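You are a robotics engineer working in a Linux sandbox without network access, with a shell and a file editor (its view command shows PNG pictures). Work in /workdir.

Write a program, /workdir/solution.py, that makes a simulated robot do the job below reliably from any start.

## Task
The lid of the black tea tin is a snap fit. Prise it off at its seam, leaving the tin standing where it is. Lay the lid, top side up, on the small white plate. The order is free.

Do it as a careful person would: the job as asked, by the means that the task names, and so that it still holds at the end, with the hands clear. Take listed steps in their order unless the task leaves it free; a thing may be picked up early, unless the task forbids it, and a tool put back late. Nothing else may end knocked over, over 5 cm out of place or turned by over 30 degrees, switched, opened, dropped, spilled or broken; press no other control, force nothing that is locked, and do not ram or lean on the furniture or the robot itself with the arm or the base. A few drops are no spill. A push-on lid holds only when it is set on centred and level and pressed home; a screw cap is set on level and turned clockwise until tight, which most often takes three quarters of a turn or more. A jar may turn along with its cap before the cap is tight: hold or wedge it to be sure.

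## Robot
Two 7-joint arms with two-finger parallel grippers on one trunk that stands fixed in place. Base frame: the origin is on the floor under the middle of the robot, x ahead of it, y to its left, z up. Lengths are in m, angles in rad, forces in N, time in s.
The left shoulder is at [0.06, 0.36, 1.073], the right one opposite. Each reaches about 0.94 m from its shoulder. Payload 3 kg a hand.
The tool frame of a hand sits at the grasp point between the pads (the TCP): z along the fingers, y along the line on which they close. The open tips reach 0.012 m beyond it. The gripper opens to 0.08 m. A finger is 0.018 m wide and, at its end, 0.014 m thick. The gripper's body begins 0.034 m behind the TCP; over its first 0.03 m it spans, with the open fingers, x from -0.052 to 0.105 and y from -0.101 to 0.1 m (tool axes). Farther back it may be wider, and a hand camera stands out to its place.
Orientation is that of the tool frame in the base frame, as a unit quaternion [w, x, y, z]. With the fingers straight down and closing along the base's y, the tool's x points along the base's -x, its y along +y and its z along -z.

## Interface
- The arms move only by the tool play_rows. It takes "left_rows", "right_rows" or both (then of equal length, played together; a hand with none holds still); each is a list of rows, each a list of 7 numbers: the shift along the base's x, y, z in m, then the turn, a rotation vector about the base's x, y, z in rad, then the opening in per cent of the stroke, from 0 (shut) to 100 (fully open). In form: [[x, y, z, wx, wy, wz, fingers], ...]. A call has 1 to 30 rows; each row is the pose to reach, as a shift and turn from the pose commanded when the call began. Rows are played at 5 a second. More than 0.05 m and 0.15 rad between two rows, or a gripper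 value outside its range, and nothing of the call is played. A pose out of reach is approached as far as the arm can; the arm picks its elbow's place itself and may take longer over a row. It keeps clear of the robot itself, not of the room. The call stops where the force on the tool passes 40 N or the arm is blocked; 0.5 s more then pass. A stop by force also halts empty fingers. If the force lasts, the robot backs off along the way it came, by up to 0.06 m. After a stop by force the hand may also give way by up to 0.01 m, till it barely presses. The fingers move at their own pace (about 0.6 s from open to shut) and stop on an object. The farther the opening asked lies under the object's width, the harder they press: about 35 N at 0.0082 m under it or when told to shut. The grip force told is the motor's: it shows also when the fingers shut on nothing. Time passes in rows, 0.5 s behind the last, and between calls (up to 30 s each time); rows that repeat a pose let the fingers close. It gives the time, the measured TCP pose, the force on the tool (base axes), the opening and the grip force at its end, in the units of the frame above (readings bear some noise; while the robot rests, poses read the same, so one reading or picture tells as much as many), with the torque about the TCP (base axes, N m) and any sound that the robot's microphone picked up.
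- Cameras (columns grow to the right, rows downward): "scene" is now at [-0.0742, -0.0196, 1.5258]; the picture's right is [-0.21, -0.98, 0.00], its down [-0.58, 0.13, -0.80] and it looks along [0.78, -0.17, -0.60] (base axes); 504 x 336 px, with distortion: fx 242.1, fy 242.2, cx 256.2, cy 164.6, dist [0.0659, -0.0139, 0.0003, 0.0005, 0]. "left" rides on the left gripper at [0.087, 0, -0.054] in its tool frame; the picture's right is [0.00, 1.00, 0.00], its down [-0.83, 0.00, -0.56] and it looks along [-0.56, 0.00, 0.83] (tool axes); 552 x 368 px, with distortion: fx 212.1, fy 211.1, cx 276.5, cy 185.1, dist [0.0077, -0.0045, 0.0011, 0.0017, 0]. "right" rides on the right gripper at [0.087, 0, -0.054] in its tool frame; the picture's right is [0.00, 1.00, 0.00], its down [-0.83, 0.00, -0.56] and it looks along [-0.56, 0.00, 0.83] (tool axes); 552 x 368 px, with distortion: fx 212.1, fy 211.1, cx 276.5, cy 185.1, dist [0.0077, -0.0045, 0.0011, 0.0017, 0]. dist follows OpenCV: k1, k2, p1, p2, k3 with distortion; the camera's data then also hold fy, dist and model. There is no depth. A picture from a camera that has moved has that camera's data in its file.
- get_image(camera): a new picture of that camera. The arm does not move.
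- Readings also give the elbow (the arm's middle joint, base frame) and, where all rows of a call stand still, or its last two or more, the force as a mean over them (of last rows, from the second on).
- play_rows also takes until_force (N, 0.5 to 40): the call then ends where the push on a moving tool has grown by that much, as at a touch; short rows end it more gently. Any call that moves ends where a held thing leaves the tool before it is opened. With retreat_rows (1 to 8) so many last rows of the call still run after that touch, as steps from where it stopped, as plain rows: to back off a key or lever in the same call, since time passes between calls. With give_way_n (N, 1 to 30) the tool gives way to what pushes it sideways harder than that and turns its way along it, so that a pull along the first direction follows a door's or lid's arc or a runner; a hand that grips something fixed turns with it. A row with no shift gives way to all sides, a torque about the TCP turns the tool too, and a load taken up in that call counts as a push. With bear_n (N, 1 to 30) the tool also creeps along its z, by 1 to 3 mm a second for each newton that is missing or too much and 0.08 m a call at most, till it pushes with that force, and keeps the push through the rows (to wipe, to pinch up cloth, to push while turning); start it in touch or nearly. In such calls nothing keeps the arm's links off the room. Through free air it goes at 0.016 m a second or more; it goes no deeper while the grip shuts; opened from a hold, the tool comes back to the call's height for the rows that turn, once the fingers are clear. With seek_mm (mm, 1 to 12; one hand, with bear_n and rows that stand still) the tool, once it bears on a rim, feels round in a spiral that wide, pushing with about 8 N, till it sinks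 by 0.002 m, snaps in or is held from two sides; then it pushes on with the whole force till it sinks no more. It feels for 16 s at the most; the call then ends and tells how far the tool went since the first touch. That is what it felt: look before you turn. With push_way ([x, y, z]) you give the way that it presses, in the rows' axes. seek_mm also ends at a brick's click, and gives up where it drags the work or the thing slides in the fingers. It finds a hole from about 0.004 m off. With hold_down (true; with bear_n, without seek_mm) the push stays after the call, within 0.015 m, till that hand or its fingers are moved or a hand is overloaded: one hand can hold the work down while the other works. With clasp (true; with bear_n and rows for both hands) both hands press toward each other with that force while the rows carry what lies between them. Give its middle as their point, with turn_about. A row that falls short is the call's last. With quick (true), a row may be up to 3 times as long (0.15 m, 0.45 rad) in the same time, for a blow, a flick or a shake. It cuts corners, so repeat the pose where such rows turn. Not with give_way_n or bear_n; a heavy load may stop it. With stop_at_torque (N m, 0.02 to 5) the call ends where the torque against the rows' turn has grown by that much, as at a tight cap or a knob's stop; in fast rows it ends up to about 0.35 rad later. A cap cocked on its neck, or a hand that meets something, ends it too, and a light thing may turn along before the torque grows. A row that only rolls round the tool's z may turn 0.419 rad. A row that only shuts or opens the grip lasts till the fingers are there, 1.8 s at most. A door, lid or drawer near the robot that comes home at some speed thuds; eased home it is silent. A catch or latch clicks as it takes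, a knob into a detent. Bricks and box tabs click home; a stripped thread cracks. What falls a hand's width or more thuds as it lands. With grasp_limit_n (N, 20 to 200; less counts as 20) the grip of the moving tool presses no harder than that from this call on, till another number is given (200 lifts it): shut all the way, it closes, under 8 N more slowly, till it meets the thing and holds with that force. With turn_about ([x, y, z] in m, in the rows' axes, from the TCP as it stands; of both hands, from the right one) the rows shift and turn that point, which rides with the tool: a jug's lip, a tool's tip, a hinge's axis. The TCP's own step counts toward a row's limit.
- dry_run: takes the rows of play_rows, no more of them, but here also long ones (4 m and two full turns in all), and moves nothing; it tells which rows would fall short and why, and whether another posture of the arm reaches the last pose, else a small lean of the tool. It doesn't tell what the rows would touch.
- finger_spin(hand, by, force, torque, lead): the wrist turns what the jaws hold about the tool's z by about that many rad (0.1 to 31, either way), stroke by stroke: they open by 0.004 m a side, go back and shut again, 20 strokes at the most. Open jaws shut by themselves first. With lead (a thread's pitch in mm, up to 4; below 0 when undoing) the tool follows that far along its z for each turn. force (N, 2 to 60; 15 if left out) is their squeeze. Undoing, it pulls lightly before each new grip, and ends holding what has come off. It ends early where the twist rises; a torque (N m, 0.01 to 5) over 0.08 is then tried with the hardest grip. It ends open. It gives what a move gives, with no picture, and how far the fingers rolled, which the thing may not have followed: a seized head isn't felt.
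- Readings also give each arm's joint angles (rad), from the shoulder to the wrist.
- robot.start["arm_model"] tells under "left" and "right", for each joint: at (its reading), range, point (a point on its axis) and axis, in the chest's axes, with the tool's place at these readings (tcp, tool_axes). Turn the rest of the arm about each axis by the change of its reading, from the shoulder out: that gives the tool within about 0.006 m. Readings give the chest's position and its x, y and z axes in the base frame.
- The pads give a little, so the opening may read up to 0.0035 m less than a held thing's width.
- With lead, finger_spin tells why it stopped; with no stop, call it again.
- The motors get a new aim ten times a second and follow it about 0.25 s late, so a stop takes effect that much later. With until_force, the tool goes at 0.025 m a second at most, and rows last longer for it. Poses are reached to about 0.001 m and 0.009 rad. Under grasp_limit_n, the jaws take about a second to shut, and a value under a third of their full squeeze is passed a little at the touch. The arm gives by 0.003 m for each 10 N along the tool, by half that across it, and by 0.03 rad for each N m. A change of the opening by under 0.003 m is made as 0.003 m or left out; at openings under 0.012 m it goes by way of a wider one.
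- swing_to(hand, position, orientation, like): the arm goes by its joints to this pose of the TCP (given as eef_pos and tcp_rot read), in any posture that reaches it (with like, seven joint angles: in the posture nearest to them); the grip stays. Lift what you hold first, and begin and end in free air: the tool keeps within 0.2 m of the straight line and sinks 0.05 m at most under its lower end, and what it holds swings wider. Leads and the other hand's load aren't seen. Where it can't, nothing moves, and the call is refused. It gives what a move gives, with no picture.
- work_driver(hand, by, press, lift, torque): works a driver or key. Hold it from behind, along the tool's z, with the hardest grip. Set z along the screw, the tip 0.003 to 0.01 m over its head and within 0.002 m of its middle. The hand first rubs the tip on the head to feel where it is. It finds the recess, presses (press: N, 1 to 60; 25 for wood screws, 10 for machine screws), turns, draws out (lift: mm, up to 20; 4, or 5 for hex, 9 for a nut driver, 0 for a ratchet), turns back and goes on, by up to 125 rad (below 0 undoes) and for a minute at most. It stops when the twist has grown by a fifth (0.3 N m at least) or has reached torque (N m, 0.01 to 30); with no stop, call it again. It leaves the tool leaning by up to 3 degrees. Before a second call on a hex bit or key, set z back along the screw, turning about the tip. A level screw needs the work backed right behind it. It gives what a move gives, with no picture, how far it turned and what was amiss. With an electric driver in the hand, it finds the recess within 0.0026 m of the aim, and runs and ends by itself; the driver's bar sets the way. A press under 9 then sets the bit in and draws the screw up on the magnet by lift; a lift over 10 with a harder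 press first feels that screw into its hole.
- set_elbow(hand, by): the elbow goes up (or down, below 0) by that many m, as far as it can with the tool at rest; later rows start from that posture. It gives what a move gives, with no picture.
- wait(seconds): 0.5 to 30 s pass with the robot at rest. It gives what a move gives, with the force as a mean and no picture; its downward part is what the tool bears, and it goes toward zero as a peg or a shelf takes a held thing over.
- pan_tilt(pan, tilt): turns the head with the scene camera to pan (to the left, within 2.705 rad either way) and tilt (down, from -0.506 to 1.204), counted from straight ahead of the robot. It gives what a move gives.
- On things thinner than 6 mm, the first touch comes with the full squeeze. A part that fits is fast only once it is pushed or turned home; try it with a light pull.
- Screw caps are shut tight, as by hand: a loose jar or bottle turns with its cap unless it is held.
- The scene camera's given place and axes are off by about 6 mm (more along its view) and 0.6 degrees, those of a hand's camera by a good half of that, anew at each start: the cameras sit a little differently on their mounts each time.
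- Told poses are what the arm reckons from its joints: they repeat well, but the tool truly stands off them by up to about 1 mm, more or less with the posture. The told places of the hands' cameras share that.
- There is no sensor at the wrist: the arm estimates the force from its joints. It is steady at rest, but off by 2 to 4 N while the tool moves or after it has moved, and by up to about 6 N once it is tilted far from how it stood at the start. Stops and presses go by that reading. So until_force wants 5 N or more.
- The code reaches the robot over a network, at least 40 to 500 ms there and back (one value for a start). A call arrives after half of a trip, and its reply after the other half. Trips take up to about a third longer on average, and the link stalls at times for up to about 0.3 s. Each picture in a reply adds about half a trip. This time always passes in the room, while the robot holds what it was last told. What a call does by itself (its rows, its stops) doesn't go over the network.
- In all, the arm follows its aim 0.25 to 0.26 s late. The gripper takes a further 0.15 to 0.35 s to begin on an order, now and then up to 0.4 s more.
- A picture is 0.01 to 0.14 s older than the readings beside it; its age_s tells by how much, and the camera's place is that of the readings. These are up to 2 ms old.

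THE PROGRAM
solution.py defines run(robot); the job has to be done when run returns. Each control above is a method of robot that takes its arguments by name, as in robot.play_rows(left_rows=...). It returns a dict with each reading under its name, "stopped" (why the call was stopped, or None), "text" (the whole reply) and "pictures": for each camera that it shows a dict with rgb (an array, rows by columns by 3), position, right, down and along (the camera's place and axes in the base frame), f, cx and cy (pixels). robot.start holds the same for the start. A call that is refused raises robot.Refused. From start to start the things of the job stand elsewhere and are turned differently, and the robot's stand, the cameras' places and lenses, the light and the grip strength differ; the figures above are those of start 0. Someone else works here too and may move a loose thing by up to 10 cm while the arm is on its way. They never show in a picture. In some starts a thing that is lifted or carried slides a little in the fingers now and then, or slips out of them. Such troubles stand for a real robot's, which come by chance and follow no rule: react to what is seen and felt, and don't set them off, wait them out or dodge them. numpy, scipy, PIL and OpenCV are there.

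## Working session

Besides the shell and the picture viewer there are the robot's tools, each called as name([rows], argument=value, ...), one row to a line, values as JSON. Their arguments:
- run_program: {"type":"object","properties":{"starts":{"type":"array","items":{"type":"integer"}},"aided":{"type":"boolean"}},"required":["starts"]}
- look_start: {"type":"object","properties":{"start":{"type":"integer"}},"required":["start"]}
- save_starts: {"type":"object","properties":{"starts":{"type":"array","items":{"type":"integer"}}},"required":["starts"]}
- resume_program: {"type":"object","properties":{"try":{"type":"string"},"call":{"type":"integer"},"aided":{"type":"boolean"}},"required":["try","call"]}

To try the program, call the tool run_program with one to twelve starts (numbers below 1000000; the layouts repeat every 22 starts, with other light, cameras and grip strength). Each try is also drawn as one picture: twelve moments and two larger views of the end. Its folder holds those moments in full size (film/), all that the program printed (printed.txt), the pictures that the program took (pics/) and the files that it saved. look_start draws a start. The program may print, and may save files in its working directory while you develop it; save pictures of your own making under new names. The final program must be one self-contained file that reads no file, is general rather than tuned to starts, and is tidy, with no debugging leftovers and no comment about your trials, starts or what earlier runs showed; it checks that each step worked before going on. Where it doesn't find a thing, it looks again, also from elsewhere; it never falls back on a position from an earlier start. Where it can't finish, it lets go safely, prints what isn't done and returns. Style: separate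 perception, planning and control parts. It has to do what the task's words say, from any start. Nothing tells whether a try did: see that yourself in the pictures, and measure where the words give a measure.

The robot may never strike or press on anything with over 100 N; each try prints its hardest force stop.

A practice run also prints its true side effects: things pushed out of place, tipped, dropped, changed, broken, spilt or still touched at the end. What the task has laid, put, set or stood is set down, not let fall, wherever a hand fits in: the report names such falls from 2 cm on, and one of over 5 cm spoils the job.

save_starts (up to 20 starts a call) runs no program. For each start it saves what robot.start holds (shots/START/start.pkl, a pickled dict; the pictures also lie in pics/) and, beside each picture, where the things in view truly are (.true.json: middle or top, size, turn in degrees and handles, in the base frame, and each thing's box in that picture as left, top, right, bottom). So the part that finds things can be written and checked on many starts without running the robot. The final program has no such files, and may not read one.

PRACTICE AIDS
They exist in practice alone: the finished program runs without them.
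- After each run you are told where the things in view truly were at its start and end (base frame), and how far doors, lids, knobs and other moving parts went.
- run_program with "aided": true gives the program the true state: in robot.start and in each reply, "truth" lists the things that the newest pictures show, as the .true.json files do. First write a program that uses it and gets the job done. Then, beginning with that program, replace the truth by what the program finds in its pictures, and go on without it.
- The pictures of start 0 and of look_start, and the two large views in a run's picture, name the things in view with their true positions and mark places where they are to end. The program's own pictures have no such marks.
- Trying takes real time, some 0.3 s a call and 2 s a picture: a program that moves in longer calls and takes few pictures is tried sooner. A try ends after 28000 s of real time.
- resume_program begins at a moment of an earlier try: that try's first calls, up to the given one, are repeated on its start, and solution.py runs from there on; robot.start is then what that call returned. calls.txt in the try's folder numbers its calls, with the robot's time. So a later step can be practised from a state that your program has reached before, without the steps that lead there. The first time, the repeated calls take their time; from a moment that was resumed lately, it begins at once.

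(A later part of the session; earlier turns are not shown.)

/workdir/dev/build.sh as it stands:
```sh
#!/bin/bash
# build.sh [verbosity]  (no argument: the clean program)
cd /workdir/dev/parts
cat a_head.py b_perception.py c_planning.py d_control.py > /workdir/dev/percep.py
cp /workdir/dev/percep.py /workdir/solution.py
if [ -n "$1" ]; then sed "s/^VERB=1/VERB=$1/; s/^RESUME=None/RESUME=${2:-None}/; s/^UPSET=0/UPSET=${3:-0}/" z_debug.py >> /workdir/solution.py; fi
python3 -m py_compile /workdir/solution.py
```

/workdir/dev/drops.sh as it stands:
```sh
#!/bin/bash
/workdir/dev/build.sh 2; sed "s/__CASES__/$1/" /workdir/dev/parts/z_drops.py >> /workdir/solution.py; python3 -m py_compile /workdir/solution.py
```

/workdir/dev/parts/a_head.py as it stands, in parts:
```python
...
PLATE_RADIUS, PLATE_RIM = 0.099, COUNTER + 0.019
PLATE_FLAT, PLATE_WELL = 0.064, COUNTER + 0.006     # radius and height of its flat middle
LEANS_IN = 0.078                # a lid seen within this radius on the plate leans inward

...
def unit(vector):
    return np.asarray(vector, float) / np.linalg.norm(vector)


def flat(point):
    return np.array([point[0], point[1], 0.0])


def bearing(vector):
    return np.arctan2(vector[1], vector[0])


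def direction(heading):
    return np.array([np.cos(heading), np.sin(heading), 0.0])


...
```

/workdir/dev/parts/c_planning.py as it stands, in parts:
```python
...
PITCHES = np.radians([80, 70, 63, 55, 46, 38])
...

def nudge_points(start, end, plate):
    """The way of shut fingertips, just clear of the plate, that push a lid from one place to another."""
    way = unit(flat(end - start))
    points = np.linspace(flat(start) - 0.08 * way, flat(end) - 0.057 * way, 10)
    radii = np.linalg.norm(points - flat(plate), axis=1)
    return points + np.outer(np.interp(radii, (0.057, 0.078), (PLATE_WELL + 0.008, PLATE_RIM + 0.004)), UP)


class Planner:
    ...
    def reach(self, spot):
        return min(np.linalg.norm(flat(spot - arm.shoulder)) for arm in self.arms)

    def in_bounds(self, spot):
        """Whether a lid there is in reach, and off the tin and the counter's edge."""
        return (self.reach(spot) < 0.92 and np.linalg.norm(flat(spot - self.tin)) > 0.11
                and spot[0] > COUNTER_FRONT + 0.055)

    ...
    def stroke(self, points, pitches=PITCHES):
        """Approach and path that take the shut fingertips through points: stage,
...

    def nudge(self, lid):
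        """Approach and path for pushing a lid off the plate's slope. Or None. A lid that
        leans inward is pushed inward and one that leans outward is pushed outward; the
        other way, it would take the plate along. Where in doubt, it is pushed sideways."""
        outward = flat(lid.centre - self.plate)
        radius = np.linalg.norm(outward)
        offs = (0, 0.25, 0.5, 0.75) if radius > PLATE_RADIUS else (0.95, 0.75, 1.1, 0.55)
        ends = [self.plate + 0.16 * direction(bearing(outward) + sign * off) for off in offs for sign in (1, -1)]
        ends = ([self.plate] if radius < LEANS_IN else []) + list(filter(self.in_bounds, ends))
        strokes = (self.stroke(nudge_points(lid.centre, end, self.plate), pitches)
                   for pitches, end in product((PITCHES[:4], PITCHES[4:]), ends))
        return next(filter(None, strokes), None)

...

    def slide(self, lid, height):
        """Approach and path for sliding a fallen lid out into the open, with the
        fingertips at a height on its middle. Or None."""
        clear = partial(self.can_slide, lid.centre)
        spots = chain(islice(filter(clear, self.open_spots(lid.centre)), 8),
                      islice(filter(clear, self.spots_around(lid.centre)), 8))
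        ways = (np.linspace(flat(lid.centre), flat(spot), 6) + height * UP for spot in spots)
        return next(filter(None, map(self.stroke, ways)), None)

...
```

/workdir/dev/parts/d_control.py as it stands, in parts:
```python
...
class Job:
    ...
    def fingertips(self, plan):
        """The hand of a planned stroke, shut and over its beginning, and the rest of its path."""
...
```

```bash
cd /workdir; cat dev/parts/d_control.py
```

```text
# ------------------------------------------------------------------- control

class Link:
    """Calls to the robot. Keeps the newest readings and whether the lid was last
    heard to pop off or to snap on."""

    def __init__(self, robot):
        self.robot, self.state, self.lid_loose = robot, robot.start, False

    def call(self, name, **arguments):
        try:
            reply = getattr(self.robot, name)(**arguments)
        except self.robot.Refused as refusal:
            raise Trouble(f"{name} was refused: {refusal}") from refusal
        self.state = {**self.state, **reply}
        for line in reply["text"].splitlines():
            if line.startswith("heard"):
                for sound in re.findall(r"pop|snap", line):
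                    self.lid_loose = sound == "pop"
        return reply

    def picture(self, camera):
        return self.call("get_image", camera=camera)["pictures"][camera]


class Hand:
    """One arm with its gripper and camera."""

    def __init__(self, link, side):
        self.link, self.side = link, side
        self.arm = ArmModel(link.state, side)
        self.aim, self.jaws = self.pose, 100.0
        self.mount = calibrate_mount(link.state["pictures"][side], self.pose, self.opening)

    @property
    def pose(self):
        return tool_pose(self.link.state, self.side)

    @property
    def opening(self):
        return self.link.state[self.side + "_opening"]

    @property
    def posture(self):
        return np.array(self.link.state[self.side + "_joint angles"])

    def look(self):
        picture, tool = self.link.picture(self.side), self.pose
        view = View(picture, Pose(tool.position + tool.rotation @ self.mount.position,
                                  tool.rotation @ self.mount.rotation))
        view.hide_fingers(tool, self.opening)
        return view

    def row(self, pose):
        twist = Rotation.from_matrix(pose.rotation @ self.aim.rotation.T).as_rotvec()
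        return [float(v) for v in (*(pose.position - self.aim.position), *twist, self.jaws)]

    def play(self, poses, **options):
        """Play poses as rows. Tells why they were stopped, or None."""
        for first in range(0, len(poses), 30):
            batch = poses[first:first + 30]
            reply = self.link.call("play_rows", **{self.side + "_rows": [self.row(p) for p in batch]}, **options)
            if reply["stopped"]:
                self.aim = self.pose
                return reply["stopped"]
            self.aim = batch[-1]
        return None

    def line(self, poses, speed):
        """Rows along straight ways through poses, with one of rest at the end."""
        rows = []
        for start, end in zip([self.aim, *poses], poses):
            twist = Rotation.from_matrix(end.rotation @ start.rotation.T).magnitude()
            count = int(max(np.linalg.norm(end.position - start.position), twist / 3) / (0.2 * speed)) + 1
            rows += [between(start, end, k / count) for k in range(1, count + 1)]
        return rows + rows[-1:]

    def follow(self, poses, speed, **options):
        stopped = self.play(self.line(poses, speed), **options)
        error = np.linalg.norm(self.pose.position - poses[-1].position)
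        if error > 0.004:
            self.aim = self.pose
        if stopped or error > 0.008:
            raise Trouble(f"the {self.side} hand did not get where it should ({stopped or 'fell short'})")

    def move(self, pose, speed=0.2, **options):
        self.follow([pose], speed, **options)

    def feel_to(self, pose, speed=0.025):
        """Move where something may be in the way, and give up at a touch."""
        self.move(pose, speed, until_force=8)

    def try_to(self, pose, speed):
        """Move as far toward a pose as the arm can."""
        self.play(self.line([pose], speed))
        if np.linalg.norm(self.pose.position - pose.position) > 0.004:
            self.aim = self.pose

    def settle(self, pose, speed=0.1, tolerance=0.0008):
        """Move through free air and take out what error remains."""
        self.move(pose, speed)
        for _ in range(4):
            if np.linalg.norm(self.pose.position - pose.position) > tolerance:
                self.aim = Pose(self.pose.position, self.aim.rotation)
                self.move(pose)

    def lower_to_touch(self, depth, speed=0.006):
        """Go down slowly; tells whether something was met within that depth."""
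        return bool(self.play(self.line([shifted(self.aim, -depth * UP)], speed), until_force=5))

    def set_jaws(self, opening):
        if opening != self.jaws:
            self.jaws = float(opening)
            self.play([self.aim] * 5)

    def swing(self, pose, posture=None):
        like = {} if posture is None else {"like": [float(q) for q in posture]}
        x, y, z, w = Rotation.from_matrix(pose.rotation).as_quat()
        reply = self.link.call("swing_to", hand=self.side, position=[float(v) for v in pose.position],
                               orientation=[float(v) for v in (w, x, y, z)], **like)
        self.aim = self.pose
        if reply["stopped"] or np.linalg.norm(self.pose.position - pose.position) > 0.01:
            raise Trouble(f"the {self.side} arm's swing ended early ({reply['stopped']})")
        self.aim = pose

    def rise(self):
        """Go up from the work, as far as the arm can, to where it may swing."""
        if self.aim.position[2] < STAGE_HEIGHT - 0.02:
            self.try_to(shifted(self.aim, 0.04 * UP), 0.1)
            self.try_to(staged(self.aim), 0.15)

    def park(self):
        parked = park_pose(self.side)
        if np.linalg.norm(self.aim.position - parked.position) < 0.01:
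            return
        if np.allclose(self.aim.rotation, parked.rotation, atol=0.1):
            self.move(parked)
        else:
            self.rise()
            self.swing(parked, self.arm.solve(parked, self.arm.zero[None], 40)[0])


def required(plan):
    if not plan:
        raise Trouble("no hand reaches the lid where it lies")
    return plan


class Job:
    """The steps of the job. Each begins with a fresh look at how things stand."""

    def __init__(self, robot):
        self.link = Link(robot)
        self.hands = {side: Hand(self.link, side) for side in SIDES}
        self.plan = Planner([hand.arm for hand in self.hands.values()])
        self.lid = None
        self.lid_handled = self.lid_laid = False
        self.side_up = "top"    # or "inside"; None when the lid may have fallen
        self.nudges = 0         # since it fell; each makes it likelier that it lies flat

    def do(self):
        """Work on until the lid has been laid on the plate and is seen lying there.
        Gives None then, or else the trouble that made it give up."""
        trouble, repeats = "the lid did not stay where it was laid", 0
        for _ in range(40):
            try:
                self.survey()
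                if self.lid_laid and self.on_plate():
                    return None
                self.next_step()
            except Trouble as error:
                repeats = repeats + 1 if str(error) == trouble else 0
                trouble = str(error)
                if repeats == 5:
                    break
        return trouble

    def next_step(self):
        if not self.link.lid_loose:
            self.prise()
        elif self.side_up is None and on_plate_slope(self.lid, self.plan.plate, 0.006 * self.nudges):
            self.nudge()
        elif self.side_up is None:
            self.feel()
        elif self.side_up == "top" and (leg := self.plan.carry(self.lid)):
            self.carry(*leg)
        elif self.side_up == "top" and self.on_plate():
            self.lid_laid = True
        elif self.side_up == "inside" and self.on_plate():
            self.carry(*required(self.plan.fetch(self.lid)))
        elif self.side_up == "inside" and (flip := self.plan.flip(self.lid)):
            self.flip(*flip)
        else:
            self.slide()

    def on_plate(self):
        return np.linalg.norm(flat(self.lid.centre - self.plan.plate)) < 0.05

    def only(self, side):
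        """One hand, with the other out of its way."""
        for other in self.hands.values():
            if other.side != side:
                other.park()
        return self.hands.get(side)

    def view_of(self, point):
        arm = min(self.plan.arms, key=lambda arm: np.linalg.norm(point - arm.shoulder))
        hand = self.only(arm.side)
        hand.move(viewing_pose(arm, point))
        return hand.look()

    def search(self, spot, find, overview):
        """Spot a thing in the overview and make sure of it from close by. Failing
        that, look for it from several places along the counter. Gives it, or None."""
        places = (WORK_MIDDLE + [x, y, 0] for x in (-0.12, 0.12) for y in (-0.28, 0, 0.28))
        for view in chain([View(overview)], map(self.view_of, places)):
            for rough in spot(view):
                found = find(self.view_of(rough), rough)
                if found:
                    return found
        return None

    def search_plate(self, overview):
        return self.search(lambda view: spot_plate(view, WORK_MIDDLE, WORK_HALF),
                           lambda view, rough: find_plate(view, rough, NEAR), overview)

    def search_on_tin(self, overview):
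        top = TIN_TOP if self.link.lid_loose else TIN_TOP - BEAD
        return self.search(lambda view: spot_lid(view, top, WORK_MIDDLE, WORK_HALF),
                           lambda view, rough: find_lid(view, top, rough, NEAR), overview)

    def search_off_tin(self, overview):
        def spot(view):
            view.hide_box(self.plan.tin, 0, 0.05, COUNTER, TIN_TOP)
            return spot_lid(view, COUNTER + LID_HEIGHT, WORK_MIDDLE, WORK_HALF)

        def find(view, rough):
            view.hide_box(self.plan.tin, 0, 0.05, COUNTER, TIN_TOP)
            lid = find_lid(view, COUNTER + LID_HEIGHT, rough, NEAR)
            if lid and np.linalg.norm(flat(lid.centre - self.plan.plate)) < PLATE_RADIUS:
                return find_lid(view, PLATE_WELL + LID_HEIGHT, lid.centre, NEAR) or lid
            return lid

        return self.search(spot, find, overview)

    def survey(self):
        """Find plate and lid. The open tin looks much like its lid, so a lid that
        has been handled is sought everywhere else first."""
        self.only(None)
        overview = self.link.picture("scene")
        plate = self.search_plate(overview)
        if not plate:
            raise Trouble("the plate was not found")
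        self.plan.plate = plate.centre
        may_be_off = self.lid_handled and self.link.lid_loose
        self.lid = (may_be_off and self.search_off_tin(overview)) or self.search_on_tin(overview)
        if not self.lid:
            raise Trouble("the lid was not found")
        if self.lid.centre[2] > SEAM:
            self.plan.tin, self.side_up = flat(self.lid.centre), "top"

    def stage(self, approach, pose):
        hand = self.only(approach.side)
        hand.swing(pose, approach.posture)
        return hand

    def sight(self, hand, tolerance=0.02):
        """Place the lid anew with the hand's camera; it has to lie about where it was planned for."""
        seen = track_lid(hand.look(), self.lid)
        turned = seen and wrap(seen.yaw - self.lid.yaw, np.pi / 2)
        if not seen or np.linalg.norm(seen.centre - self.lid.centre) > tolerance or abs(turned) > 0.2:
            raise Trouble("the lid is no longer where it was seen")
        self.lid = Found(seen.centre, self.lid.yaw + turned)

    def prise(self):
        approach = self.plan.prise(self.lid)
        self.lid = Found(self.lid.centre, approach.heading)
        path = prise_path(self.lid)
        hand = self.stage(approach, path[0])
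        try:
            for index in (1, 2):
                self.sight(hand)
                path = prise_path(self.lid)
                hand.settle(path[index], 0.15)
            self.sight(hand, 0.012)
            hand.move(path[3], 0.05)
            hand.move(path[4], 0.02)
            self.lever(hand, path[4])
        finally:
            hand.set_jaws(100)
            if hand.aim.position[2] < TIN_TOP:
                hand.try_to(at_height(hand.aim, path[3].position[2]), 0.02)
                hand.try_to(drawn_back(hand.aim, 0.06), 0.06)
            hand.try_to(path[0], 0.2)

    def lever(self, hand, grip):
        """Grip the tin under the rim, bear down a little and pitch until the lid
        pops. Then lift the rim clear of the bead, lest the lid slip back on."""
        hand.set_jaws(0)
        if abs(hand.opening - TIN_GRIP) > 0.002:
            raise Trouble("the fingers did not get round the tin")
        pressed, popped_at = shifted(grip, -0.002 * UP), np.inf
        for angle in np.radians(np.arange(6, 43, 6)):
            if hand.play([levered(pressed, angle - back) for back in np.radians([4, 2, 0, 0])]):
                break
            if self.link.lid_loose:
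                popped_at = min(popped_at, angle)
            if angle > popped_at + 0.2:
                break
        hand.move(hand.pose)
        hand.set_jaws(95)
        if self.link.lid_loose:
            hand.move(shifted(hand.aim, 0.003 * UP), 0.01)
        hand.move(shifted(hand.aim, -0.006 * UP), 0.01)
        if not self.link.lid_loose:
            raise Trouble("the lid did not come loose")

    @contextmanager
    def handling(self, approach, hold):
        """The hand, staged for a hold of the lid. If the work is broken off, it sets
        down what it still holds; in the end it lets go and rises."""
        self.lid = Found(self.lid.centre, approach.heading)
        hand = self.stage(approach, pick_path(self.lid, hold)[0])
        self.lid_laid, self.side_up, self.nudges = False, None, 0
        try:
            yield hand
        finally:
            if self.holds_lid(hand, hold):
                hand.lower_to_touch(hand.aim.position[2] - COUNTER, 0.02)
            self.let_go(hand, hold)
            hand.rise()
            hand.set_jaws(100)

    @staticmethod
    def holds_lid(hand, hold):
        return hand.jaws == 0 and abs(hand.opening - (WALL_GRIP if hold.wall else LID_GRIP)) < 0.0025

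    @staticmethod
    def let_go(hand, hold):
        hand.set_jaws(50 if hold.wall else 100)

    def carry(self, approach, hold, drop):
        """Take the lid on one leg of its way."""
        with self.handling(approach, hold) as hand:
            take = self.pinch if hold.wall else self.pick
            take(hand, hold)
            self.lay(hand, drop, hold)
            self.side_up = "inside" if hold.wall else "top"

    def straddle(self, hand, hold):
        """Get the fingertips down on either side of the lid's top. A short squeeze
        tells whether they are, and centres the lid between them. Gives the pose of the hold."""
        self.sight(hand)
        hand.settle(pick_path(self.lid, hold)[1])
        self.sight(hand)
        self.lid_handled = True
        hand.feel_to(pick_path(self.lid, hold)[2])
        for aside in (0, 0.001, -0.001):
            self.sight(hand)
            _, _, over, on = (shifted(pose, aside * pose.rotation[:, 1]) for pose in pick_path(self.lid, hold))
            hand.settle(shifted(on, 0.0055 * UP), 0.02, 0.0003)
            hand.move(shifted(on, 0.001 * UP), 0.01)
            hand.set_jaws(92)
            between_pads = abs(hand.opening - LID_GRIP) < 0.0015
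            hand.set_jaws(100)
            if between_pads:
                return on
            hand.move(over, 0.02)
        raise Trouble("the fingers did not get round the lid")

    def pick(self, hand, hold):
        """Take the lid by its top, with both fingertips standing on its shoulders."""
        on = self.straddle(hand, hold)
        hand.move(shifted(on, -0.0015 * UP), 0.005)
        hand.set_jaws(92)
        if abs(hand.opening - LID_GRIP) > 0.0025:
            raise Trouble("the fingers missed the lid")
        hand.set_jaws(0)
        if not self.link.lid_loose:
            raise Trouble("the lid snapped back on")
        hand.move(shifted(on, 0.012 * UP), 0.02)

    def pinch(self, hand, hold):
        """Take an upturned lid by a wall, with one finger inside it."""
        hand.settle(shifted(hold_pose(self.lid, hold), 0.1 * UP))
        self.sight(hand)
        astride = hold_pose(self.lid, hold)
        hand.set_jaws(30)
        hand.settle(shifted(astride, 0.03 * UP))
        hand.feel_to(shifted(astride, 0.006 * UP))
        hand.lower_to_touch(0.006)
        hand.set_jaws(0)
        if not self.holds_lid(hand, hold):
            raise Trouble("the fingers missed the lid's wall")

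    def lay(self, hand, drop, hold):
        """Bring the lid low over its place, make sure of that, and set it down by touch."""
        for _ in range(4):
            hand.follow(carry_path(self.lid, drop, hold, self.plan.tin), 0.1)
            if not self.holds_lid(hand, hold):
                raise Trouble("the lid slipped out of the fingers")
            self.lid = Found(flat(drop.centre) + CARRY_TOPS[0] * UP, drop.yaw)
            onto_plate = drop.centre[2] > PLATE_RIM
            if not onto_plate or self.plate_stayed(hand):
                if self.touch_down(hand, hold_pose(drop, hold)) or onto_plate:
                    self.let_go(hand, hold)
                    hand.move(shifted(hand.aim, 0.016 * UP), 0.03)
                    self.lid_laid = onto_plate and not hold.wall
                    return
                self.plan.bad_spots.append(drop.centre)
            drop = self.plan.new_drop(hand.arm, self.lid, hand.posture, hold)
        raise Trouble("no place for the lid could be made sure of")

    def plate_stayed(self, hand):
        """Look for the plate round the held lid, or else from the head, and note where it is."""
        view = hand.look()
        view.hide_box(*self.lid, LID_HALF + 0.003, self.lid.centre[2] - LID_HEIGHT, self.lid.centre[2])
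        seen = (find_plate(view, self.plan.plate, (0.13, 0.13))
                or find_plate(View(self.link.picture("scene")), WORK_MIDDLE, WORK_HALF))
        if not seen:
            raise Trouble("the plate is no longer where it was seen")
        stayed = np.linalg.norm(seen.centre - self.plan.plate) < 0.008
        self.plan.plate = seen.centre
        return stayed

    @staticmethod
    def touch_down(hand, down):
        """Lower the lid until it is felt to rest. Tells whether it lies as low as it should."""
        hand.feel_to(shifted(down, 0.016 * UP))
        for _ in range(3):
            hand.lower_to_touch(hand.aim.position[2] - down.position[2] + 0.008)
            if hand.pose.position[2] < down.position[2] + 0.003:
                return True
        return False

    @contextmanager
    def fingertips(self, plan):
        """The hand of a planned stroke, shut and over its beginning, and the rest of its path."""
        approach, path = required(plan)
        hand = self.stage(approach, path[0])
        try:
            hand.set_jaws(0)
            hand.settle(path[1])
            yield hand, path[2:]
        finally:
            hand.rise()
            hand.set_jaws(100)

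    def feel(self):
        """Touch the middle of a fallen lid: the height tells which side is up."""
        floor = self.lid.centre - (LID_HEIGHT - LID_STEP) * UP
        with self.fingertips(self.plan.stroke([floor])) as (hand, (lowest,)):
            hand.feel_to(shifted(lowest, 0.03 * UP))
            if not hand.lower_to_touch(0.04):
                raise Trouble("the fallen lid was not felt")
            hollow = hand.pose.position[2] - lowest.position[2] < (LID_HEIGHT - LID_STEP) / 2
            self.side_up = "inside" if hollow else "top"

    def nudge(self):
        """Push a lid that has fallen on the plate's rim to where it lies flat."""
        self.nudges += 1
        with self.fingertips(self.plan.nudge(self.lid)) as (hand, path):
            hand.feel_to(path[0])
            hand.play(hand.line(path[1:], 0.02), until_force=8)

    def slide(self):
        """Press on a lid that cannot be taken where it lies, and draw it out into the open."""
        self.plan.bad_spots.append(self.lid.centre)
        height = COUNTER + (LID_STEP if self.side_up == "inside" else LID_HEIGHT)
        with self.fingertips(self.plan.slide(self.lid, height)) as (hand, path):
            hand.feel_to(shifted(path[0], 0.025 * UP))
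            if not hand.lower_to_touch(0.03):
                raise Trouble("the fallen lid was not felt")
            hand.follow([shifted(pose, -0.0025 * UP) for pose in path], 0.04)

    def flip(self, approach, flip):
        """Turn an upturned lid over."""
        with self.handling(approach, flip.hold) as hand:
            self.pinch(hand, flip.hold)
            path = flip_path(self.lid, flip)
            hand.follow([*path.swerve, shifted(path.stand, 0.015 * UP)], 0.2)
            if not self.holds_lid(hand, flip.hold) or not hand.lower_to_touch(0.03):
                raise Trouble("the lid could not be stood on its edge")
            hand.play(hand.line(path.lean, 0.015))
            self.let_go(hand, flip.hold)
            hand.move(path.clear, 0.04)


def run(robot):
    job = Job(robot)
    trouble = job.do()
    try:
        job.only(None)
    except Trouble as error:
        print("A hand could not be parked:", error)
    if trouble:
        undone = "laid on the plate" if job.link.lid_loose else "prised off or laid on the plate"
        print(f"Not done: the lid is not {undone}; {trouble}.")
```

```bash
cd /workdir; cat dev/parts/b_perception.py; cat dev/parts/z_debug.py dev/parts/z_drops.py; cat dev/lc.sh dev/mc.py
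```

```text
# ---------------------------------------------------------------- perception

class View:
    """A picture with its camera, which stands where it is told to or at a given pose."""

    def __init__(self, picture, camera=None):
        self.picture = picture
        self.rgb = np.asarray(picture["rgb"], np.float32)
        self.position, self.axes = camera or Pose(
            np.array(picture["position"], float),
            np.array([picture[k] for k in ("right", "down", "along")], float).T)
        self.free = np.ones(self.rgb.shape[:2], np.float32)

    def project(self, points):
        """Pixels of points; those far outside the lens's field are put off the picture."""
        p = self.picture
        local = (points - self.position) @ self.axes
        depth = np.maximum(local[..., 2], 1e-4)
        x, y = local[..., 0] / depth, local[..., 1] / depth
        outside = x * x + y * y > 3.5
        r2 = np.minimum(x * x + y * y, 3.5)
        k1, k2, p1, p2, k3 = p.get("dist", (0,) * 5)
        gain = 1 + r2 * (k1 + r2 * (k2 + r2 * k3))
        u = x * gain + ~outside * (2 * p1 * x * y + p2 * (r2 + 2 * x * x))
        v = y * gain + ~outside * (2 * p2 * x * y + p1 * (r2 + 2 * y * y))
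        pixels = np.stack([p["cx"] + p["f"] * u, p["cy"] + p.get("fy", p["f"]) * v], -1)
        return np.clip(pixels, -1e4, 1e4)

    def sample(self, image, points):
        """Values of an image at points of the room, and whether these are in view."""
        pixels = self.project(points)
        where = [pixels[..., 1], pixels[..., 0]]
        return (map_coordinates(image, where, order=1),
                map_coordinates(self.free, where, order=1) > 0.99)

    def hide(self, corners):
        """Leave out the pixels that a convex body covers."""
        cv2.fillConvexPoly(self.free, cv2.convexHull(self.project(corners).astype(np.int32)), 0)

    def hide_fingers(self, tool, opening):
        for sign in (-1, 1):
            corners = [(x, sign * (opening / 2 + y), z)
                       for x in (-0.011, 0.011)
                       for y, z in ((-0.001, 0.014), (0.017, 0.014), (-0.001, -0.007),
                                    (0.006, -0.034), (0.034, -0.034))]
            self.hide(tool.position + np.array(corners) @ tool.rotation.T)

    def hide_box(self, centre, yaw, half, bottom, top):
        self.hide(np.array([flat(centre) + np.sqrt(2) * half * direction(yaw + np.pi / 4 * k) + z * UP
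                            for k in (1, 3, 5, 7) for z in (bottom, top)]))

    def pixel_size(self, point):
        return np.linalg.norm(point - self.position) / self.picture["f"]


def calibrate_mount(picture, tool, opening):
    """A hand camera's pose in the tool frame, from where it sees the corner between
    the dark pad and the white back of each finger."""
    view = View(picture)
    shade = gaussian_filter(np.sqrt(view.rgb.mean(2)), 0.8)
    shifts = np.stack(np.meshgrid(*[np.arange(-26, 26, 0.25)] * 2), -1).reshape(-1, 2)
    along = np.linspace(0.15, 0.8, 8)[:, None]
    corners, seen = [], []
    for sign in (-1, 1):
        corner = (PAD_CORNER + [0, opening / 2, 0]) * [1, sign, 1]
        border = np.vstack([corner + along * [0, 0, 0.016], corner + along * [-0.0175, 0, 0]])
        pixels = view.project(tool.position + border @ tool.rotation.T)
        u, v = (pixels[:, None] + shifts).transpose(2, 0, 1)
        step = (map_coordinates(shade, [v, u + sign], order=1)
                - map_coordinates(shade, [v, u - sign], order=1))
        corners.append(tool.position + tool.rotation @ corner)
        seen.append(view.project(corners[-1]) + shifts[np.sqrt(step.clip(0)).sum(0).argmax()])

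    def camera(errors):
        return Pose(view.position + 0.003 * errors[:3], turn(0.004 * errors[3:]) @ view.axes)

    def misfit(errors):
        return np.r_[(View(picture, camera(errors)).project(np.array(corners)) - seen).ravel() / 0.3, errors]

    best = camera(least_squares(misfit, np.zeros(6)).x)
    return Pose(tool.rotation.T @ (best.position - tool.position), tool.rotation.T @ best.rotation)


def plan_view(view, image, middle, half, height, step):
    """An image seen from straight above, at a given height: points, values, visibility."""
    xs, ys = (m + np.arange(-h, h + step / 2, step) for m, h in zip(middle, half))
    points = np.stack(np.meshgrid(xs, ys, [height], indexing="ij"), -1)[:, :, 0]
    return (points, *view.sample(image, points))


def masked_mean(values, visible, kernel, share):
    """Mean under a sliding kernel; NaN where less than `share` of it is in view."""
    kernel = (kernel / kernel.sum()).astype(np.float32)
    total, weight = (cv2.filter2D(a.astype(np.float32), -1, kernel, borderType=cv2.BORDER_CONSTANT)
                     for a in (values * visible, visible))
    return np.where(weight > share, total / np.maximum(weight, share), np.nan)


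def kernel_offsets(reach, step):
    ticks = np.arange(-round(reach / step), round(reach / step) + 1) * step
    return np.stack(np.meshgrid(ticks, ticks, indexing="ij"), -1)


def edge_offsets(view, image, points, normals, reach):
    """Along each normal, how far off the image rises most, and by how much."""
    gap = max(0.0006, view.pixel_size(points.mean(0)))
    offsets = np.linspace(-reach, reach, 61)
    line = points[:, None] + offsets[:, None] * normals[:, None]
    inner, inner_seen = view.sample(image, line - gap * normals[:, None])
    outer, outer_seen = view.sample(image, line + gap * normals[:, None])
    rise = (outer - inner) * (inner_seen & outer_seen).all(1, keepdims=True)
    return offsets[rise.argmax(1)], rise.max(1), (inner_seen & outer_seen).all(1)


def robust_solve(matrix, values, scale):
    """Least squares that disregards values lying well over `scale` off the fit."""
    solution = np.zeros(matrix.shape[1])
    for width in scale * np.array([8, 4, 2, 1, 1, 1]):
        weight = 1 / (1 + ((matrix @ solution - values) / width) ** 2)
        solution = np.linalg.solve((matrix.T * weight ** 2) @ matrix + 1e-6 * np.eye(len(solution)),
                                   (matrix.T * weight ** 2) @ values)
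    return solution, np.abs(matrix @ solution - values) < 1.5 * scale


def lid_outline(lid):
    """Points round the top edge of a lid, and their outward normals."""
    straight = LID_HALF - LID_CORNER
    side = [([LID_HALF, t, 0], [1, 0, 0]) for t in np.linspace(-straight, straight, 17)]
    side += [([straight, straight, 0] + LID_CORNER * direction(a), direction(a))
             for a in np.linspace(0, np.pi / 2, 9)[1:-1]]
    points, normals = (np.vstack([np.array(part) @ turn((lid.yaw + k * np.pi / 2) * UP).T for k in range(4)])
                       for part in zip(*side))
    return lid.centre + points, normals


def counter_relative(view):
    """The picture's three colours as shares of the counter's own."""
    rgb = gaussian_filter(view.rgb, (0.6, 0.6, 0))
    points, _, visible = plan_view(view, view.free, WORK_MIDDLE, (0.22, 0.4), COUNTER, 0.005)
    u, v = np.round(view.project(points[visible])).astype(int).T
    counter = np.median(rgb[v, u] if len(u) > 50 else rgb.reshape(-1, 3), axis=0)
    return (rgb / counter).transpose(2, 0, 1)


def lid_shade(view):
    """High on the counter and low on the lid, whose black has a bluish sheen at
    some angles. Strong blue, like that of the tiles, counts as light."""
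    red, green, blue = counter_relative(view)
    return (green - (blue - green).clip(0) + 4 * (green - red - 0.12).clip(0)).clip(0.1, 0.82)


def peaks(scores, points, middle, half, least):
    """The best few places of a score map within `half` of `middle`, best first."""
    scores = np.where((np.abs(points - middle)[..., :2] > half).any(-1), -1, np.nan_to_num(scores, nan=-1))
    places = []
    while scores.max() > least and len(places) < 3:
        places.append(points[np.unravel_index(scores.argmax(), scores.shape)])
        scores[np.linalg.norm(points - places[-1], axis=-1) < 0.06] = -1
    return places


def spot_lid(view, top, middle, half):
    """Places where a dark patch of the lid's size stands out, its top at a given height."""
    step = 0.003
    points, shade, visible = plan_view(view, lid_shade(view), middle, np.add(half, 0.06), top, step)
    offsets = kernel_offsets(0.06, step)
    radius = np.linalg.norm(offsets, axis=-1)
    behind = (offsets * (offsets + (middle - view.position)[:2])).sum(-1) > 0
    scores = (masked_mean(shade, visible, (radius > 0.044) & (radius < 0.056) & behind, 0.4)
              - masked_mean(shade, visible, radius < 0.038, 0.7))
    return peaks(scores, points, middle, half, 0.22)


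def lid_guesses(view, shade, spot):
    """The few places and turns round a spot at which the lid's outline has most contrast."""
    gap = max(0.002, view.pixel_size(spot))
    shifts = np.pad(kernel_offsets(0.021, 0.003).reshape(-1, 1, 2), ((0, 0), (0, 0), (0, 1)))
    guesses = []
    for yaw in np.arange(0, np.pi / 2, np.pi / 24):
        points, normals = lid_outline(Found(spot, yaw))
        far = ((points - view.position) * normals).sum(1) > -0.002
        (inner, inner_seen), (outer, outer_seen) = (
            view.sample(shade, shifts + (points + sign * gap * normals)[far]) for sign in (-1, 1))
        contrast = (np.log(outer.clip(0.1) / inner.clip(0.1)).clip(-1, 1) * inner_seen * outer_seen).mean(1)
        guesses.append((contrast.max(), Found(spot + shifts[contrast.argmax(), 0], yaw)))
    return [lid for _, lid in sorted(guesses, key=lambda guess: -guess[0])[:3]]


def fit_lid(view, shade, lid):
    """Fit the lid's outline where it borders on the background. Gives the share
    of that outline which the picture bears out, and the lid."""
    pixel = view.pixel_size(lid.centre)
    for reach in (0.005, 0.004, 0.003, 0.003):
        points, normals = lid_outline(lid)
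        offset, rise, seen = edge_offsets(view, shade, points, normals, max(reach, 2 * pixel))
        seen &= ((points - view.position) * normals).sum(1) > -0.002
        used = seen & (rise > 0.08)
        if used.sum() < 25:
            return 0.0, lid
        lever = np.cross(points - lid.centre, normals)[:, 2] / LID_HALF
        matrix = np.column_stack([normals[:, :2], lever, np.ones(len(points))])[used]
        keep_size = [0, 0, 0, 2.0]
        change, agree = robust_solve(np.vstack([matrix, keep_size]), np.r_[offset[used], 0], 0.0003 + 0.4 * pixel)
        lid = Found(lid.centre + [change[0], change[1], 0], lid.yaw + change[2] / LID_HALF)
    if abs(change[3]) > 0.002 + pixel:
        return 0.0, lid
    return (agree[:-1] * (rise[used] / 0.27).clip(0, 1)).sum() / seen.sum(), lid


def lid_fits(view, shade, top, middle, half, least):
    """The lids with their top at a given height, within `half` of `middle`, of whose
    outline the picture bears out at least a given share. The best comes first."""
    fits = [fit_lid(view, shade, guess)
            for spot in spot_lid(view, top, middle, half) for guess in lid_guesses(view, shade, spot)]
    return [lid for share, lid in sorted(fits, key=lambda fit: -fit[0]) if share > least]


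def dark_share(view, shade, lid):
    """How much of what is in view inside a lid's outline is dark."""
    spokes = lid_outline(lid)[0] - lid.centre
    values, seen = view.sample(shade, lid.centre + np.multiply.outer([0.3, 0.55, 0.7, 0.85], spokes))
    return (seen & (values < 0.55)).sum() / max(1, seen.sum())


def find_lid(view, top, middle, half):
    """The lid as seen from above, with its top at a given height, or None."""
    shade = lid_shade(view)
    lids = lid_fits(view, shade, top, middle, half, 0.5)
    return next((lid for lid in lids if dark_share(view, shade, lid) > 0.75), None)


def track_lid(view, lid):
    """A known lid in a new picture, or None. Only its outline counts, since from
    close by its top mirrors the room."""
    return next(iter(lid_fits(view, lid_shade(view), lid.centre[2], lid.centre, NEAR, 0.4)), None)


def whiteness(view):
    """High on the plate: the blue that the yellowish counter lacks, without the tiles' blue."""
    red, _, blue = counter_relative(view)
    return np.log(np.minimum(blue, 1.6 * red).clip(0.5, 3.5))


def spot_plate(view, middle, half):
    """Places where a white disc of the plate's size stands out."""
    step = 0.005
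    points, white, visible = plan_view(view, whiteness(view), middle, np.add(half, 0.13), PLATE_RIM, step)
    beyond = np.linalg.norm(kernel_offsets(0.125, step), axis=-1) - PLATE_RADIUS
    scores = (masked_mean(white, visible, (beyond > -0.03) & (beyond < -0.003), 0.3)
              - masked_mean(white, visible, (beyond > 0.003) & (beyond < 0.025), 0.25))
    return peaks(scores, points, middle, half, 0.15)


def fit_plate(view, white, centre):
    """Fit the plate's rim. Gives the share of it which the picture bears out, and the plate."""
    normals = np.array([direction(a) for a in np.arange(0, 2 * np.pi, np.pi / 60)])
    pixel = view.pixel_size(centre)
    for reach in (0.02, 0.01, 0.006):
        offset, fall, seen = edge_offsets(view, -white, centre + PLATE_RADIUS * normals, normals,
                                          max(reach, 2 * pixel))
        used = seen & (fall > 0.08)
        if used.sum() < 25:
            return 0.0, None
        matrix = np.column_stack([normals[:, :2], np.ones(len(normals))])[used]
        keep_size = [0, 0, 2.0]
        change, agree = robust_solve(np.vstack([matrix, keep_size]), np.r_[offset[used], 0], 0.001 + 0.5 * pixel)
        centre = centre + [change[0], change[1], 0]
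    if abs(change[2]) > 0.005 + pixel:
        return 0.0, None
    return agree[:-1].sum() / seen.sum(), Found(centre, 0.0)


def find_plate(view, middle, half):
    """The plate, within `half` of `middle`, or None."""
    white = whiteness(view)
    for spot in spot_plate(view, middle, half):
        share, plate = fit_plate(view, white, spot)
        if share > 0.6:
            return plate
    return None


# ---- development logging
import pickle as _pk, sys as _sys
np.set_printoptions(precision=4, suppress=True, linewidth=200)
_T={}; _P=[]; _N=[0]; _V=[]
VERB=1
_LOG=[]
def _log(*a): _LOG.append(' '.join(str(x) for x in a))
def _tr(name):
    t=_T.get(name)
    return '' if not t else '%s(%d %d %d-%d y%d t%d)'%(name[:3],round(t['centre'][0]*1000),round(t['centre'][1]*1000),round(t['foot_top_z'][0]*1000),round(t['foot_top_z'][1]*1000),t['yaw'],t['tilt'])
_call=Link.call
def _lcall(self,name,**a):
    r=_call(self,name,**a); _N[0]+=1
    for t in r.get('truth',[]) or []: _T[t['name']]=t
    ex=[x[:110] for x in r['text'].split('\n') if not x.startswith(('left','right','chest','head p','clock'))]
    if ex and name!='get_image': _log('  #%d t%.0f'%(_N[0],self.state['clock']),name,ex,_tr('lid'))
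    p=_T.get('side plate')
    if p and (not _P or np.abs(np.array(p['centre'])-_P[-1]).max()>.002): _P.append(np.array(p['centre'])); _log('  #%d PLATE'%_N[0],name,_tr('side plate'),_tr('lid'))
    return r
Link.call=_lcall
def _wrap_find(fn,name):
    def w(view,*a,**k):
        r=fn(view,*a,**k); t=_T.get(name); c=None if r is None else getattr(r,'centre',r)
        _V.append((name,{**view.picture,'rgb':np.asarray(view.picture['rgb'])},view.position,view.axes,view.free>0,a,t,None if r is None else tuple(r)))
        if c is None: s='none'
        elif t: s='err %.1f %.1f'%tuple((c-t['centre'])[:2]*1000)+(' yaw %.1f'%np.degrees(wrap(r.yaw-np.radians(t['yaw']),np.pi/2)) if name=='lid' else '')
        else: s='%.1f %.1f'%tuple(c[:2]*1000)+(' yaw %.1f'%np.degrees(r.yaw) if name=='lid' else '')
        if VERB>1 or c is None: _log('  #%d v%d find %s camz %.2f:'%(_N[0],len(_V)-1,name,view.position[2]),s)
        return r
    return w
_tl=track_lid; _tw=_wrap_find(lambda v,top,mid,half:_tl(v,Found(mid,0)),'lid'); track_lid=lambda v,l:_tw(v,l.centre[2],l.centre,NEAR)
find_lid=_wrap_find(find_lid,'lid'); find_plate=_wrap_find(find_plate,'side plate')
_sj=Hand.set_jaws
def _set(self,o):
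    e0=self.aim.rotation[:,1]@(self.pose.position-self.aim.position); _sj(self,o); s=self.link.state; e=self.aim.rotation[:,1]@(self.pose.position-self.aim.position)
    if VERB>1 or o in (0,92): _log('  #%d jaws %d %s o%.1f g%.0f z%.4f ez%.1f ey%.1f>%.1f Fz%.1f'%(_N[0],o,self.side,self.opening*1000,s[self.side+'_grasp_force'],self.pose.position[2],(self.pose.position-self.aim.position)[2]*1000,e0*1000,e*1000,s[self.side+'_wrist_force'][2]),_tr('lid'))
Hand.set_jaws=_set
_stage=Job.stage
def _st(self,ap,pose):
    f=_sys._getframe(1); nm=f.f_code.co_name
    if nm in('fingertips','handling'): nm=f.f_back.f_back.f_code.co_name
    _log('#%d stage %s %s heading %.0f pitch %.0f'%(_N[0],nm,ap.side,np.degrees(ap.heading),np.degrees(np.arcsin(-pose.rotation[2,2]))), 'side_up',self.side_up,'t%.0f'%self.link.state['clock'],_tr('lid'))
    return _stage(self,ap,pose)
Job.stage=_st
_ltt=Hand.lower_to_touch
def _lt(self,*a):
    r=_ltt(self,*a); P=self.pose; _log('  #%d touch %s tipz %.4f F'%(_N[0],r,(P.position+P.rotation@[-FINGER_HALF,0,TIP])[2]),np.round(self.link.state[self.side+'_wrist_force'],1),_tr('lid')); return r
Hand.lower_to_touch=_lt
_fol=Hand.follow
def _fo(self,poses,*a,**k):
    try: _fol(self,poses,*a,**k)
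    finally:
        if _sys._getframe(1).f_code.co_name in('flip','slide','nudge'): _log('  #%d followed z%.4f o%.1f F'%(_N[0],self.pose.position[2],self.opening*1000),np.round(self.link.state[self.side+'_wrist_force'],1),_tr('lid'),_tr('side plate'))
Hand.follow=_fo
RESUME=None
UPSET=0
if UPSET:
    _ns=Job.next_step; _U=[0]
    def _uns(self):
        if _U[0] or self.side_up!='inside': return _ns(self)
        pl=self.plan; holds=[Hold(p,.006,w) for p,w in product(PITCHES,(1,-1))]
        leg=next(filter(None,(pl.leg(a,self.lid,flat(pl.plate)+PLATE_WELL*UP,DEMANDS[3]._replace(shortfall=UPSET/1000),holds) for a in pl.arms)))
        self.carry(*leg); _U[0]=1; self.side_up=None
    Job.next_step=_uns
if RESUME:
    _ji=Job.__init__
    def _jinit(self,robot):
        class R:
            def __getattr__(s,k): return getattr(robot,k)
        r=R(); st=dict(robot.start); pics={}
        for c in SIDES:
            rep=robot.get_image(camera=c); pics[c]=rep['pictures'][c]; st.update(rep)
        st['pictures']=pics; r.start=st
        _ji(self,r); self.link.lid_loose=self.lid_handled=True; self.side_up=None; self.plan.tin=np.array([*RESUME,0.])
    Job.__init__=_jinit
_tinit=Trouble.__init__
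def _ti(self,*a):
    _tinit(self,*a); _log('  #%d !! %s'%(_N[0],type(self).__name__),str(a)[:150])
Trouble.__init__=_ti
_run=run
def run(robot):
    for t in robot.start.get('truth',[]) or []: _T[t['name']]=t
    try: _run(robot)
    finally:
        _log('end',_tr('lid'),_tr('tea tin'))
        _pk.dump(_V,open('views.pkl','wb')); open('log.txt','w').write('\n'.join(_LOG)+'\n')
        print('troubles',sum('!!' in l for l in _LOG))

CASES=__CASES__
def _drops(robot):
    job=Job(robot); tr=job.do(); _log('CASE first',tr)
    seed=int(abs(job.plan.plate[0])*50+abs(job.plan.tin[1])*50)
    rng=np.random.default_rng(int(job.plan.plate[0]*1e6))
    for k,r in enumerate(CASES):
        az,dyaw=np.round(rng.uniform(-.6,.6,2),2)
        if tr: break
        p0=np.array(_T['side plate']['centre']); t0=np.array(_T['tea tin']['centre'])
        job.lid_laid=False; leg=job.plan.carry(job.lid)
        if not leg: _log('CASE no leg'); break
        ap,hold,drop=leg
        try:
            with job.handling(ap,hold) as hand:
                job.pick(hand,hold)
                spot=flat(job.plan.plate)+r*direction(bearing(job.plan.tin-job.plan.plate)+az)
                path=carry_path(job.lid,Found(spot,job.lid.yaw+dyaw),hold,job.plan.tin)[:-1]
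                if hand.arm.follow(path,job.plan.gaps,hand.posture)[0]<0: path=carry_path(job.lid,Found(spot,job.lid.yaw),hold,job.plan.tin)[:-1]
                hand.follow(path,0.1); hand.set_jaws(100)
        except Trouble: pass
        job.survey(); L=_T['lid']; rt=np.linalg.norm((np.array(L['centre'])-p0)[:2])
        _log('CASE',k,r,az,'fell: r true %.3f seen %.3f'%(rt,np.linalg.norm(flat(job.lid.centre-job.plan.plate))),_tr('lid'))
        c0=job.link.state['clock']; tr=job.do()
        _log('CASE',k,'->',tr,'%ds'%(job.link.state['clock']-c0),'plate moved %.0f tin %.0f'%(1000*np.linalg.norm(_T['side plate']['centre']-p0),1000*np.linalg.norm(_T['tea tin']['centre']-t0)),_tr('lid'))
    job.only(None)
_run=_drops
#!/bin/bash
# lc.sh run-prefix : logs of the drop harness
for d in /workdir/runs/$1*; do echo "== $(basename $d)"; grep -E "CASE|stage (nudge|slide|flip|feel)|!!|PLATE|stopped in" $d/log.txt | grep -v "as was asked" | sed -E 's/; the commanded.*one.\]//; s/\(stopped in row.*left the tool.*/(left the tool)/; s/play_rows //; s/ side_up \w+//; s/Trouble //' | head -${2:-70} | cut -c1-${3:-135}; done
import sys,pickle,json,time,numpy as np
sys.path.insert(0,'/workdir/dev')
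from percep import *
from multiprocessing import Pool
def layout(s):
    st=pickle.load(open(f'/workdir/shots/{s}/start.pkl','rb')); t=json.load(open(f'/workdir/shots/{s}/pics/000_scene.true.json'))
    t={x['name']:x for x in (t if isinstance(t,list) else t['things'])}
    return st,flat(t['tea tin']['centre']),flat(t['side plate']['centre'])
def one(a):
    s,k=a; st,tin,plate=layout(s); rng=np.random.default_rng(s*100+k)
    pl=Planner([ArmModel(st,x) for x in SIDES]); pl.tin,pl.plate=tin,plate
    while True:
        u=rng.uniform(.15,1); p=tin+u*(plate-tin)+np.r_[rng.normal(0,.02+.05*(1-u),2),0]
        if np.linalg.norm(p-tin)>.088 and p[0]>.62: break
    up='inside' if rng.random()<.35 else 'top'; lid=Found(p+(COUNTER+LID_HEIGHT)*UP,rng.uniform(0,1.57)); steps=[]; t0=time.time(); ok=False; p0=p; up0=up
    r=np.linalg.norm(p-plate)
    if r<.02: lid=Found(p+(PLATE_WELL+LID_HEIGHT)*UP,lid.yaw)
    elif r<.14:
        n=pl.nudge(lid)
        if not n: return s,k,False,np.round(p0[:2],2),up0,['no nudge r%.3f'%r],time.time()-t0
        path=n[1]; way=unit(flat(path[-1].position-path[2].position)); tip=flat(path[-1].position+path[-1].rotation@[-FINGER_HALF,0,TIP]); e=tip+.057*way
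        steps.append('nudge%d'%np.degrees(np.arcsin(-path[0].rotation[2,2]))+n[0].side[0])
        if np.linalg.norm(e-plate)<.01: lid=Found(plate-.01*way+(PLATE_WELL+LID_HEIGHT)*UP,lid.yaw)
        else: lid=Found(plate+.146*unit(e-plate)+(COUNTER+LID_HEIGHT)*UP,lid.yaw)
    if not pl.stroke([lid.centre-(LID_HEIGHT-LID_STEP)*UP]): return s,k,False,np.round(p0[:2],2),up0,steps+['no feel',np.round(lid.centre[:2],2)],time.time()-t0
    for _ in range(8):
        onp=np.linalg.norm(flat(lid.centre-plate))<.05
        if up=='top' and (pl.carry(lid) or onp): ok=True; break
        if up=='inside' and not onp and (f:=pl.flip(lid)):
            lid=Found(f[1].spot+LID_HEIGHT*UP,f[1].heading); up='top'; steps.append('flip'); continue
        if not onp:
            pl.bad_spots.append(lid.centre); sl=pl.slide(lid,COUNTER+(LID_STEP if up=='inside' else LID_HEIGHT))
            if sl:
                P=sl[1][-1]; lid=Found(flat(P.position+P.rotation@[-FINGER_HALF,0,TIP])+(COUNTER+LID_HEIGHT)*UP,lid.yaw); steps.append('slide'); continue
        if up=='inside' and (l:=pl.fetch(lid)):
            lid=l[2]; steps.append('fetch' if onp else 'FETCH'); continue
        steps.append(('stuck',up,np.round(lid.centre[:2],2).tolist())); break
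    return s,k,ok,np.round(p0[:2],2),up0,steps,time.time()-t0
if __name__=='__main__':
    n=int(sys.argv[1]); L=eval(sys.argv[2]) if len(sys.argv)>2 else range(22)
    with Pool(2) as p: R=p.map(one,[(s,k) for s in L for k in range(n)],1)
    print('ok',sum(r[2] for r in R),'of',len(R),'time mean %.1f max %.1f'%(np.mean([r[6] for r in R]),max(r[6] for r in R)))
    for r in R:
        if not r[2] or len(r[5])>3 or any(x in('FETCH','nudge46l','nudge46r','nudge38l','nudge38r','nudge45l','nudge45r','nudge37l','nudge37r') for x in map(str,r[5])): print(*r[:6],'%.0fs'%r[6])
```

```bash
cd /workdir; cp -r dev/parts dev/parts_v3
python3 - <<'E'
import re
p='dev/parts/c_planning.py'; s=open(p).read()
a=s.index("    def nudge(self, lid):"); b=s.index("    def slide(self, lid, height):")
s=s[:a]+'''    def nudge(self, lid, dragged):
        """Approach and path for pushing a lid off the plate's slope. Or None. A lid that
        leans inward is pushed inward, at first a short way, and any other outward. Pushed
        the wrong way it takes the plate along, so no push goes the way the plate was dragged."""
        outward = flat(lid.centre - self.plate)
        radius = np.linalg.norm(outward)
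        inward = [(self.plate if radius < PLATE_FLAT else lid.centre - 0.04 * unit(outward), PITCHES)]
        beside = (self.plate + 0.16 * direction(bearing(outward) + off)
                  for off in sorted(np.linspace(-1, 1, 9), key=abs))
        off_plate = [(end, PITCHES[:4]) for end in beside
                     if self.in_bounds(end) and stays_off(lid.centre, end, self.tin, 0.1)]
        pushes = inward + off_plate if radius < LEANS_IN else off_plate + inward * int(radius < PLATE_RADIUS)
        strokes = (self.stroke(nudge_points(lid.centre, end, self.plate), pitches)
                   for end, pitches in pushes if unit(flat(end - lid.centre)) @ dragged < 0.01)
        return next(filter(None, strokes), None)

    def can_slide(self, start, end):
        """Whether a lid on the straight way between two places runs into neither tin nor plate."""
        return (np.linalg.norm(flat(start - self.plate)) > PLATE_RADIUS and stays_off(start, end, self.tin, 0.105)
                and stays_off(start, end, self.plate, PLATE_RADIUS + 0.055))

'''+s[b:]
s=s.replace('''def nudge_points(start, end, plate):''','''def stays_off(start, end, thing, gap):
    """Whether the straight way between two places keeps a gap to a thing, or at least gets no nearer to it."""
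    ranges = np.linalg.norm((np.linspace(flat(start), flat(end), 20) - flat(thing)), axis=1)
    return ranges.min() > min(gap, ranges[0] - 0.002)


def nudge_points(start, end, plate):''')
s=s.replace("self.reach(spot) < 0.92","self.reach(spot) < 0.88")
open(p,'w').write(s)
p='dev/parts/a_head.py'; s=open(p).read()
s=s.replace("LEANS_IN = 0.078 ","LEANS_IN = 0.085 ")
open(p,'w').write(s)
p='dev/parts/d_control.py'; s=open(p).read()
s=s.replace('''        self.nudges = 0         # since it fell; each makes it likelier that it lies flat
''','''        self.nudges = []        # where the plate stood at each nudge since the lid fell
''')
s=s.replace("0.006 * self.nudges):","0.006 * len(self.nudges)):")
s=s.replace("False, None, 0\n","False, None, []\n")
s=s.replace('''        self.nudges += 1
        with self.fingertips(self.plan.nudge(self.lid)) as (hand, path):''','''        self.nudges.append(self.plan.plate)
        with self.fingertips(self.plan.nudge(self.lid, self.plan.plate - self.nudges[0])) as (hand, path):''')
open(p,'w').write(s)
p='dev/mc.py'; s=open(p).read()
s=s.replace("n=pl.nudge(lid)","n=pl.nudge(lid,np.zeros(3))").replace("if np.linalg.norm(e-plate)<.01:","if np.linalg.norm(e-plate)<.07:")
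open(p,'w').write(s)
E
dev/build.sh; awk 'length>120' solution.py; OMP_NUM_THREADS=1 python3 dev/mc.py 8 | cut -c1-150
```

```text
ok 162 of 176 time mean 2.4 max 18.3
0 7 True [ 0.71 -0.1 ] inside ['nudge79l', 'slide', 'slide', 'slide', 'slide', 'slide', 'flip'] 14s
2 0 True [ 0.7  -0.02] inside ['nudge79r', 'slide', 'slide', 'flip'] 9s
2 1 True [0.71 0.01] top ['nudge38r'] 3s
3 1 True [0.95 0.19] inside ['nudge46l', 'fetch', 'flip'] 1s
3 6 False [1.   0.18] top ['no nudge r0.070'] 0s
6 7 True [0.72 0.12] inside ['nudge79l', 'slide', 'slide', 'flip'] 3s
8 2 True [0.94 0.11] inside ['nudge46l', 'fetch', 'flip'] 2s
9 0 False [0.75 0.07] top ['no feel', array([0.75, 0.07])] 2s
9 3 False [0.77 0.07] top ['no feel', array([0.77, 0.07])] 1s
9 6 True [0.96 0.25] top ['nudge46l'] 1s
11 3 True [ 0.81 -0.02] inside ['slide', 'slide', 'slide', 'flip'] 5s
11 4 True [0.72 0.12] inside ['nudge79l', 'fetch', 'slide', 'slide', 'flip'] 5s
12 3 True [0.92 0.08] top ['nudge46l'] 2s
13 6 False [ 0.94 -0.15] top ['no feel', array([ 0.94, -0.15])] 0s
14 6 True [0.84 0.02] inside ['slide', 'slide', 'slide', 'flip'] 6s
15 0 False [ 0.95 -0.07] top ['no feel', array([ 0.95, -0.07])] 0s
15 1 False [ 0.92 -0.16] inside ['no feel', array([ 0.92, -0.16])] 0s
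15 2 True [0.92 0.08] inside ['nudge38l', 'fetch', 'flip'] 1s
15 3 False [0.93 0.06] top ['no nudge r0.055'] 0s
16 4 True [0.88 0.13] top ['nudge38l'] 1s
17 2 True [ 0.79 -0.07] inside ['nudge79r', 'fetch', 'slide', 'flip'] 8s
17 3 True [ 0.81 -0.02] inside ['nudge70l', 'fetch', 'slide', 'flip'] 8s
20 4 False [0.92 0.08] top ['no nudge r0.135'] 0s
20 5 False [0.92 0.11] top ['no nudge r0.101'] 0s
20 7 False [0.95 0.08] top ['no nudge r0.135'] 0s
21 1 False [ 0.86 -0.04] top ['no nudge r0.135'] 0s
21 3 False [ 0.95 -0.12] top ['no feel', array([ 0.95, -0.12])] 0s
21 4 False [ 0.86 -0.11] top ['no nudge r0.095'] 2s
21 5 False [ 0.94 -0.12] top ['no feel', array([ 0.94, -0.12])] 0s
```

```bash
cd /workdir; dev/drops.sh "[0.083,0.091,0.073,0.105]"
```

```text
(no output)
```

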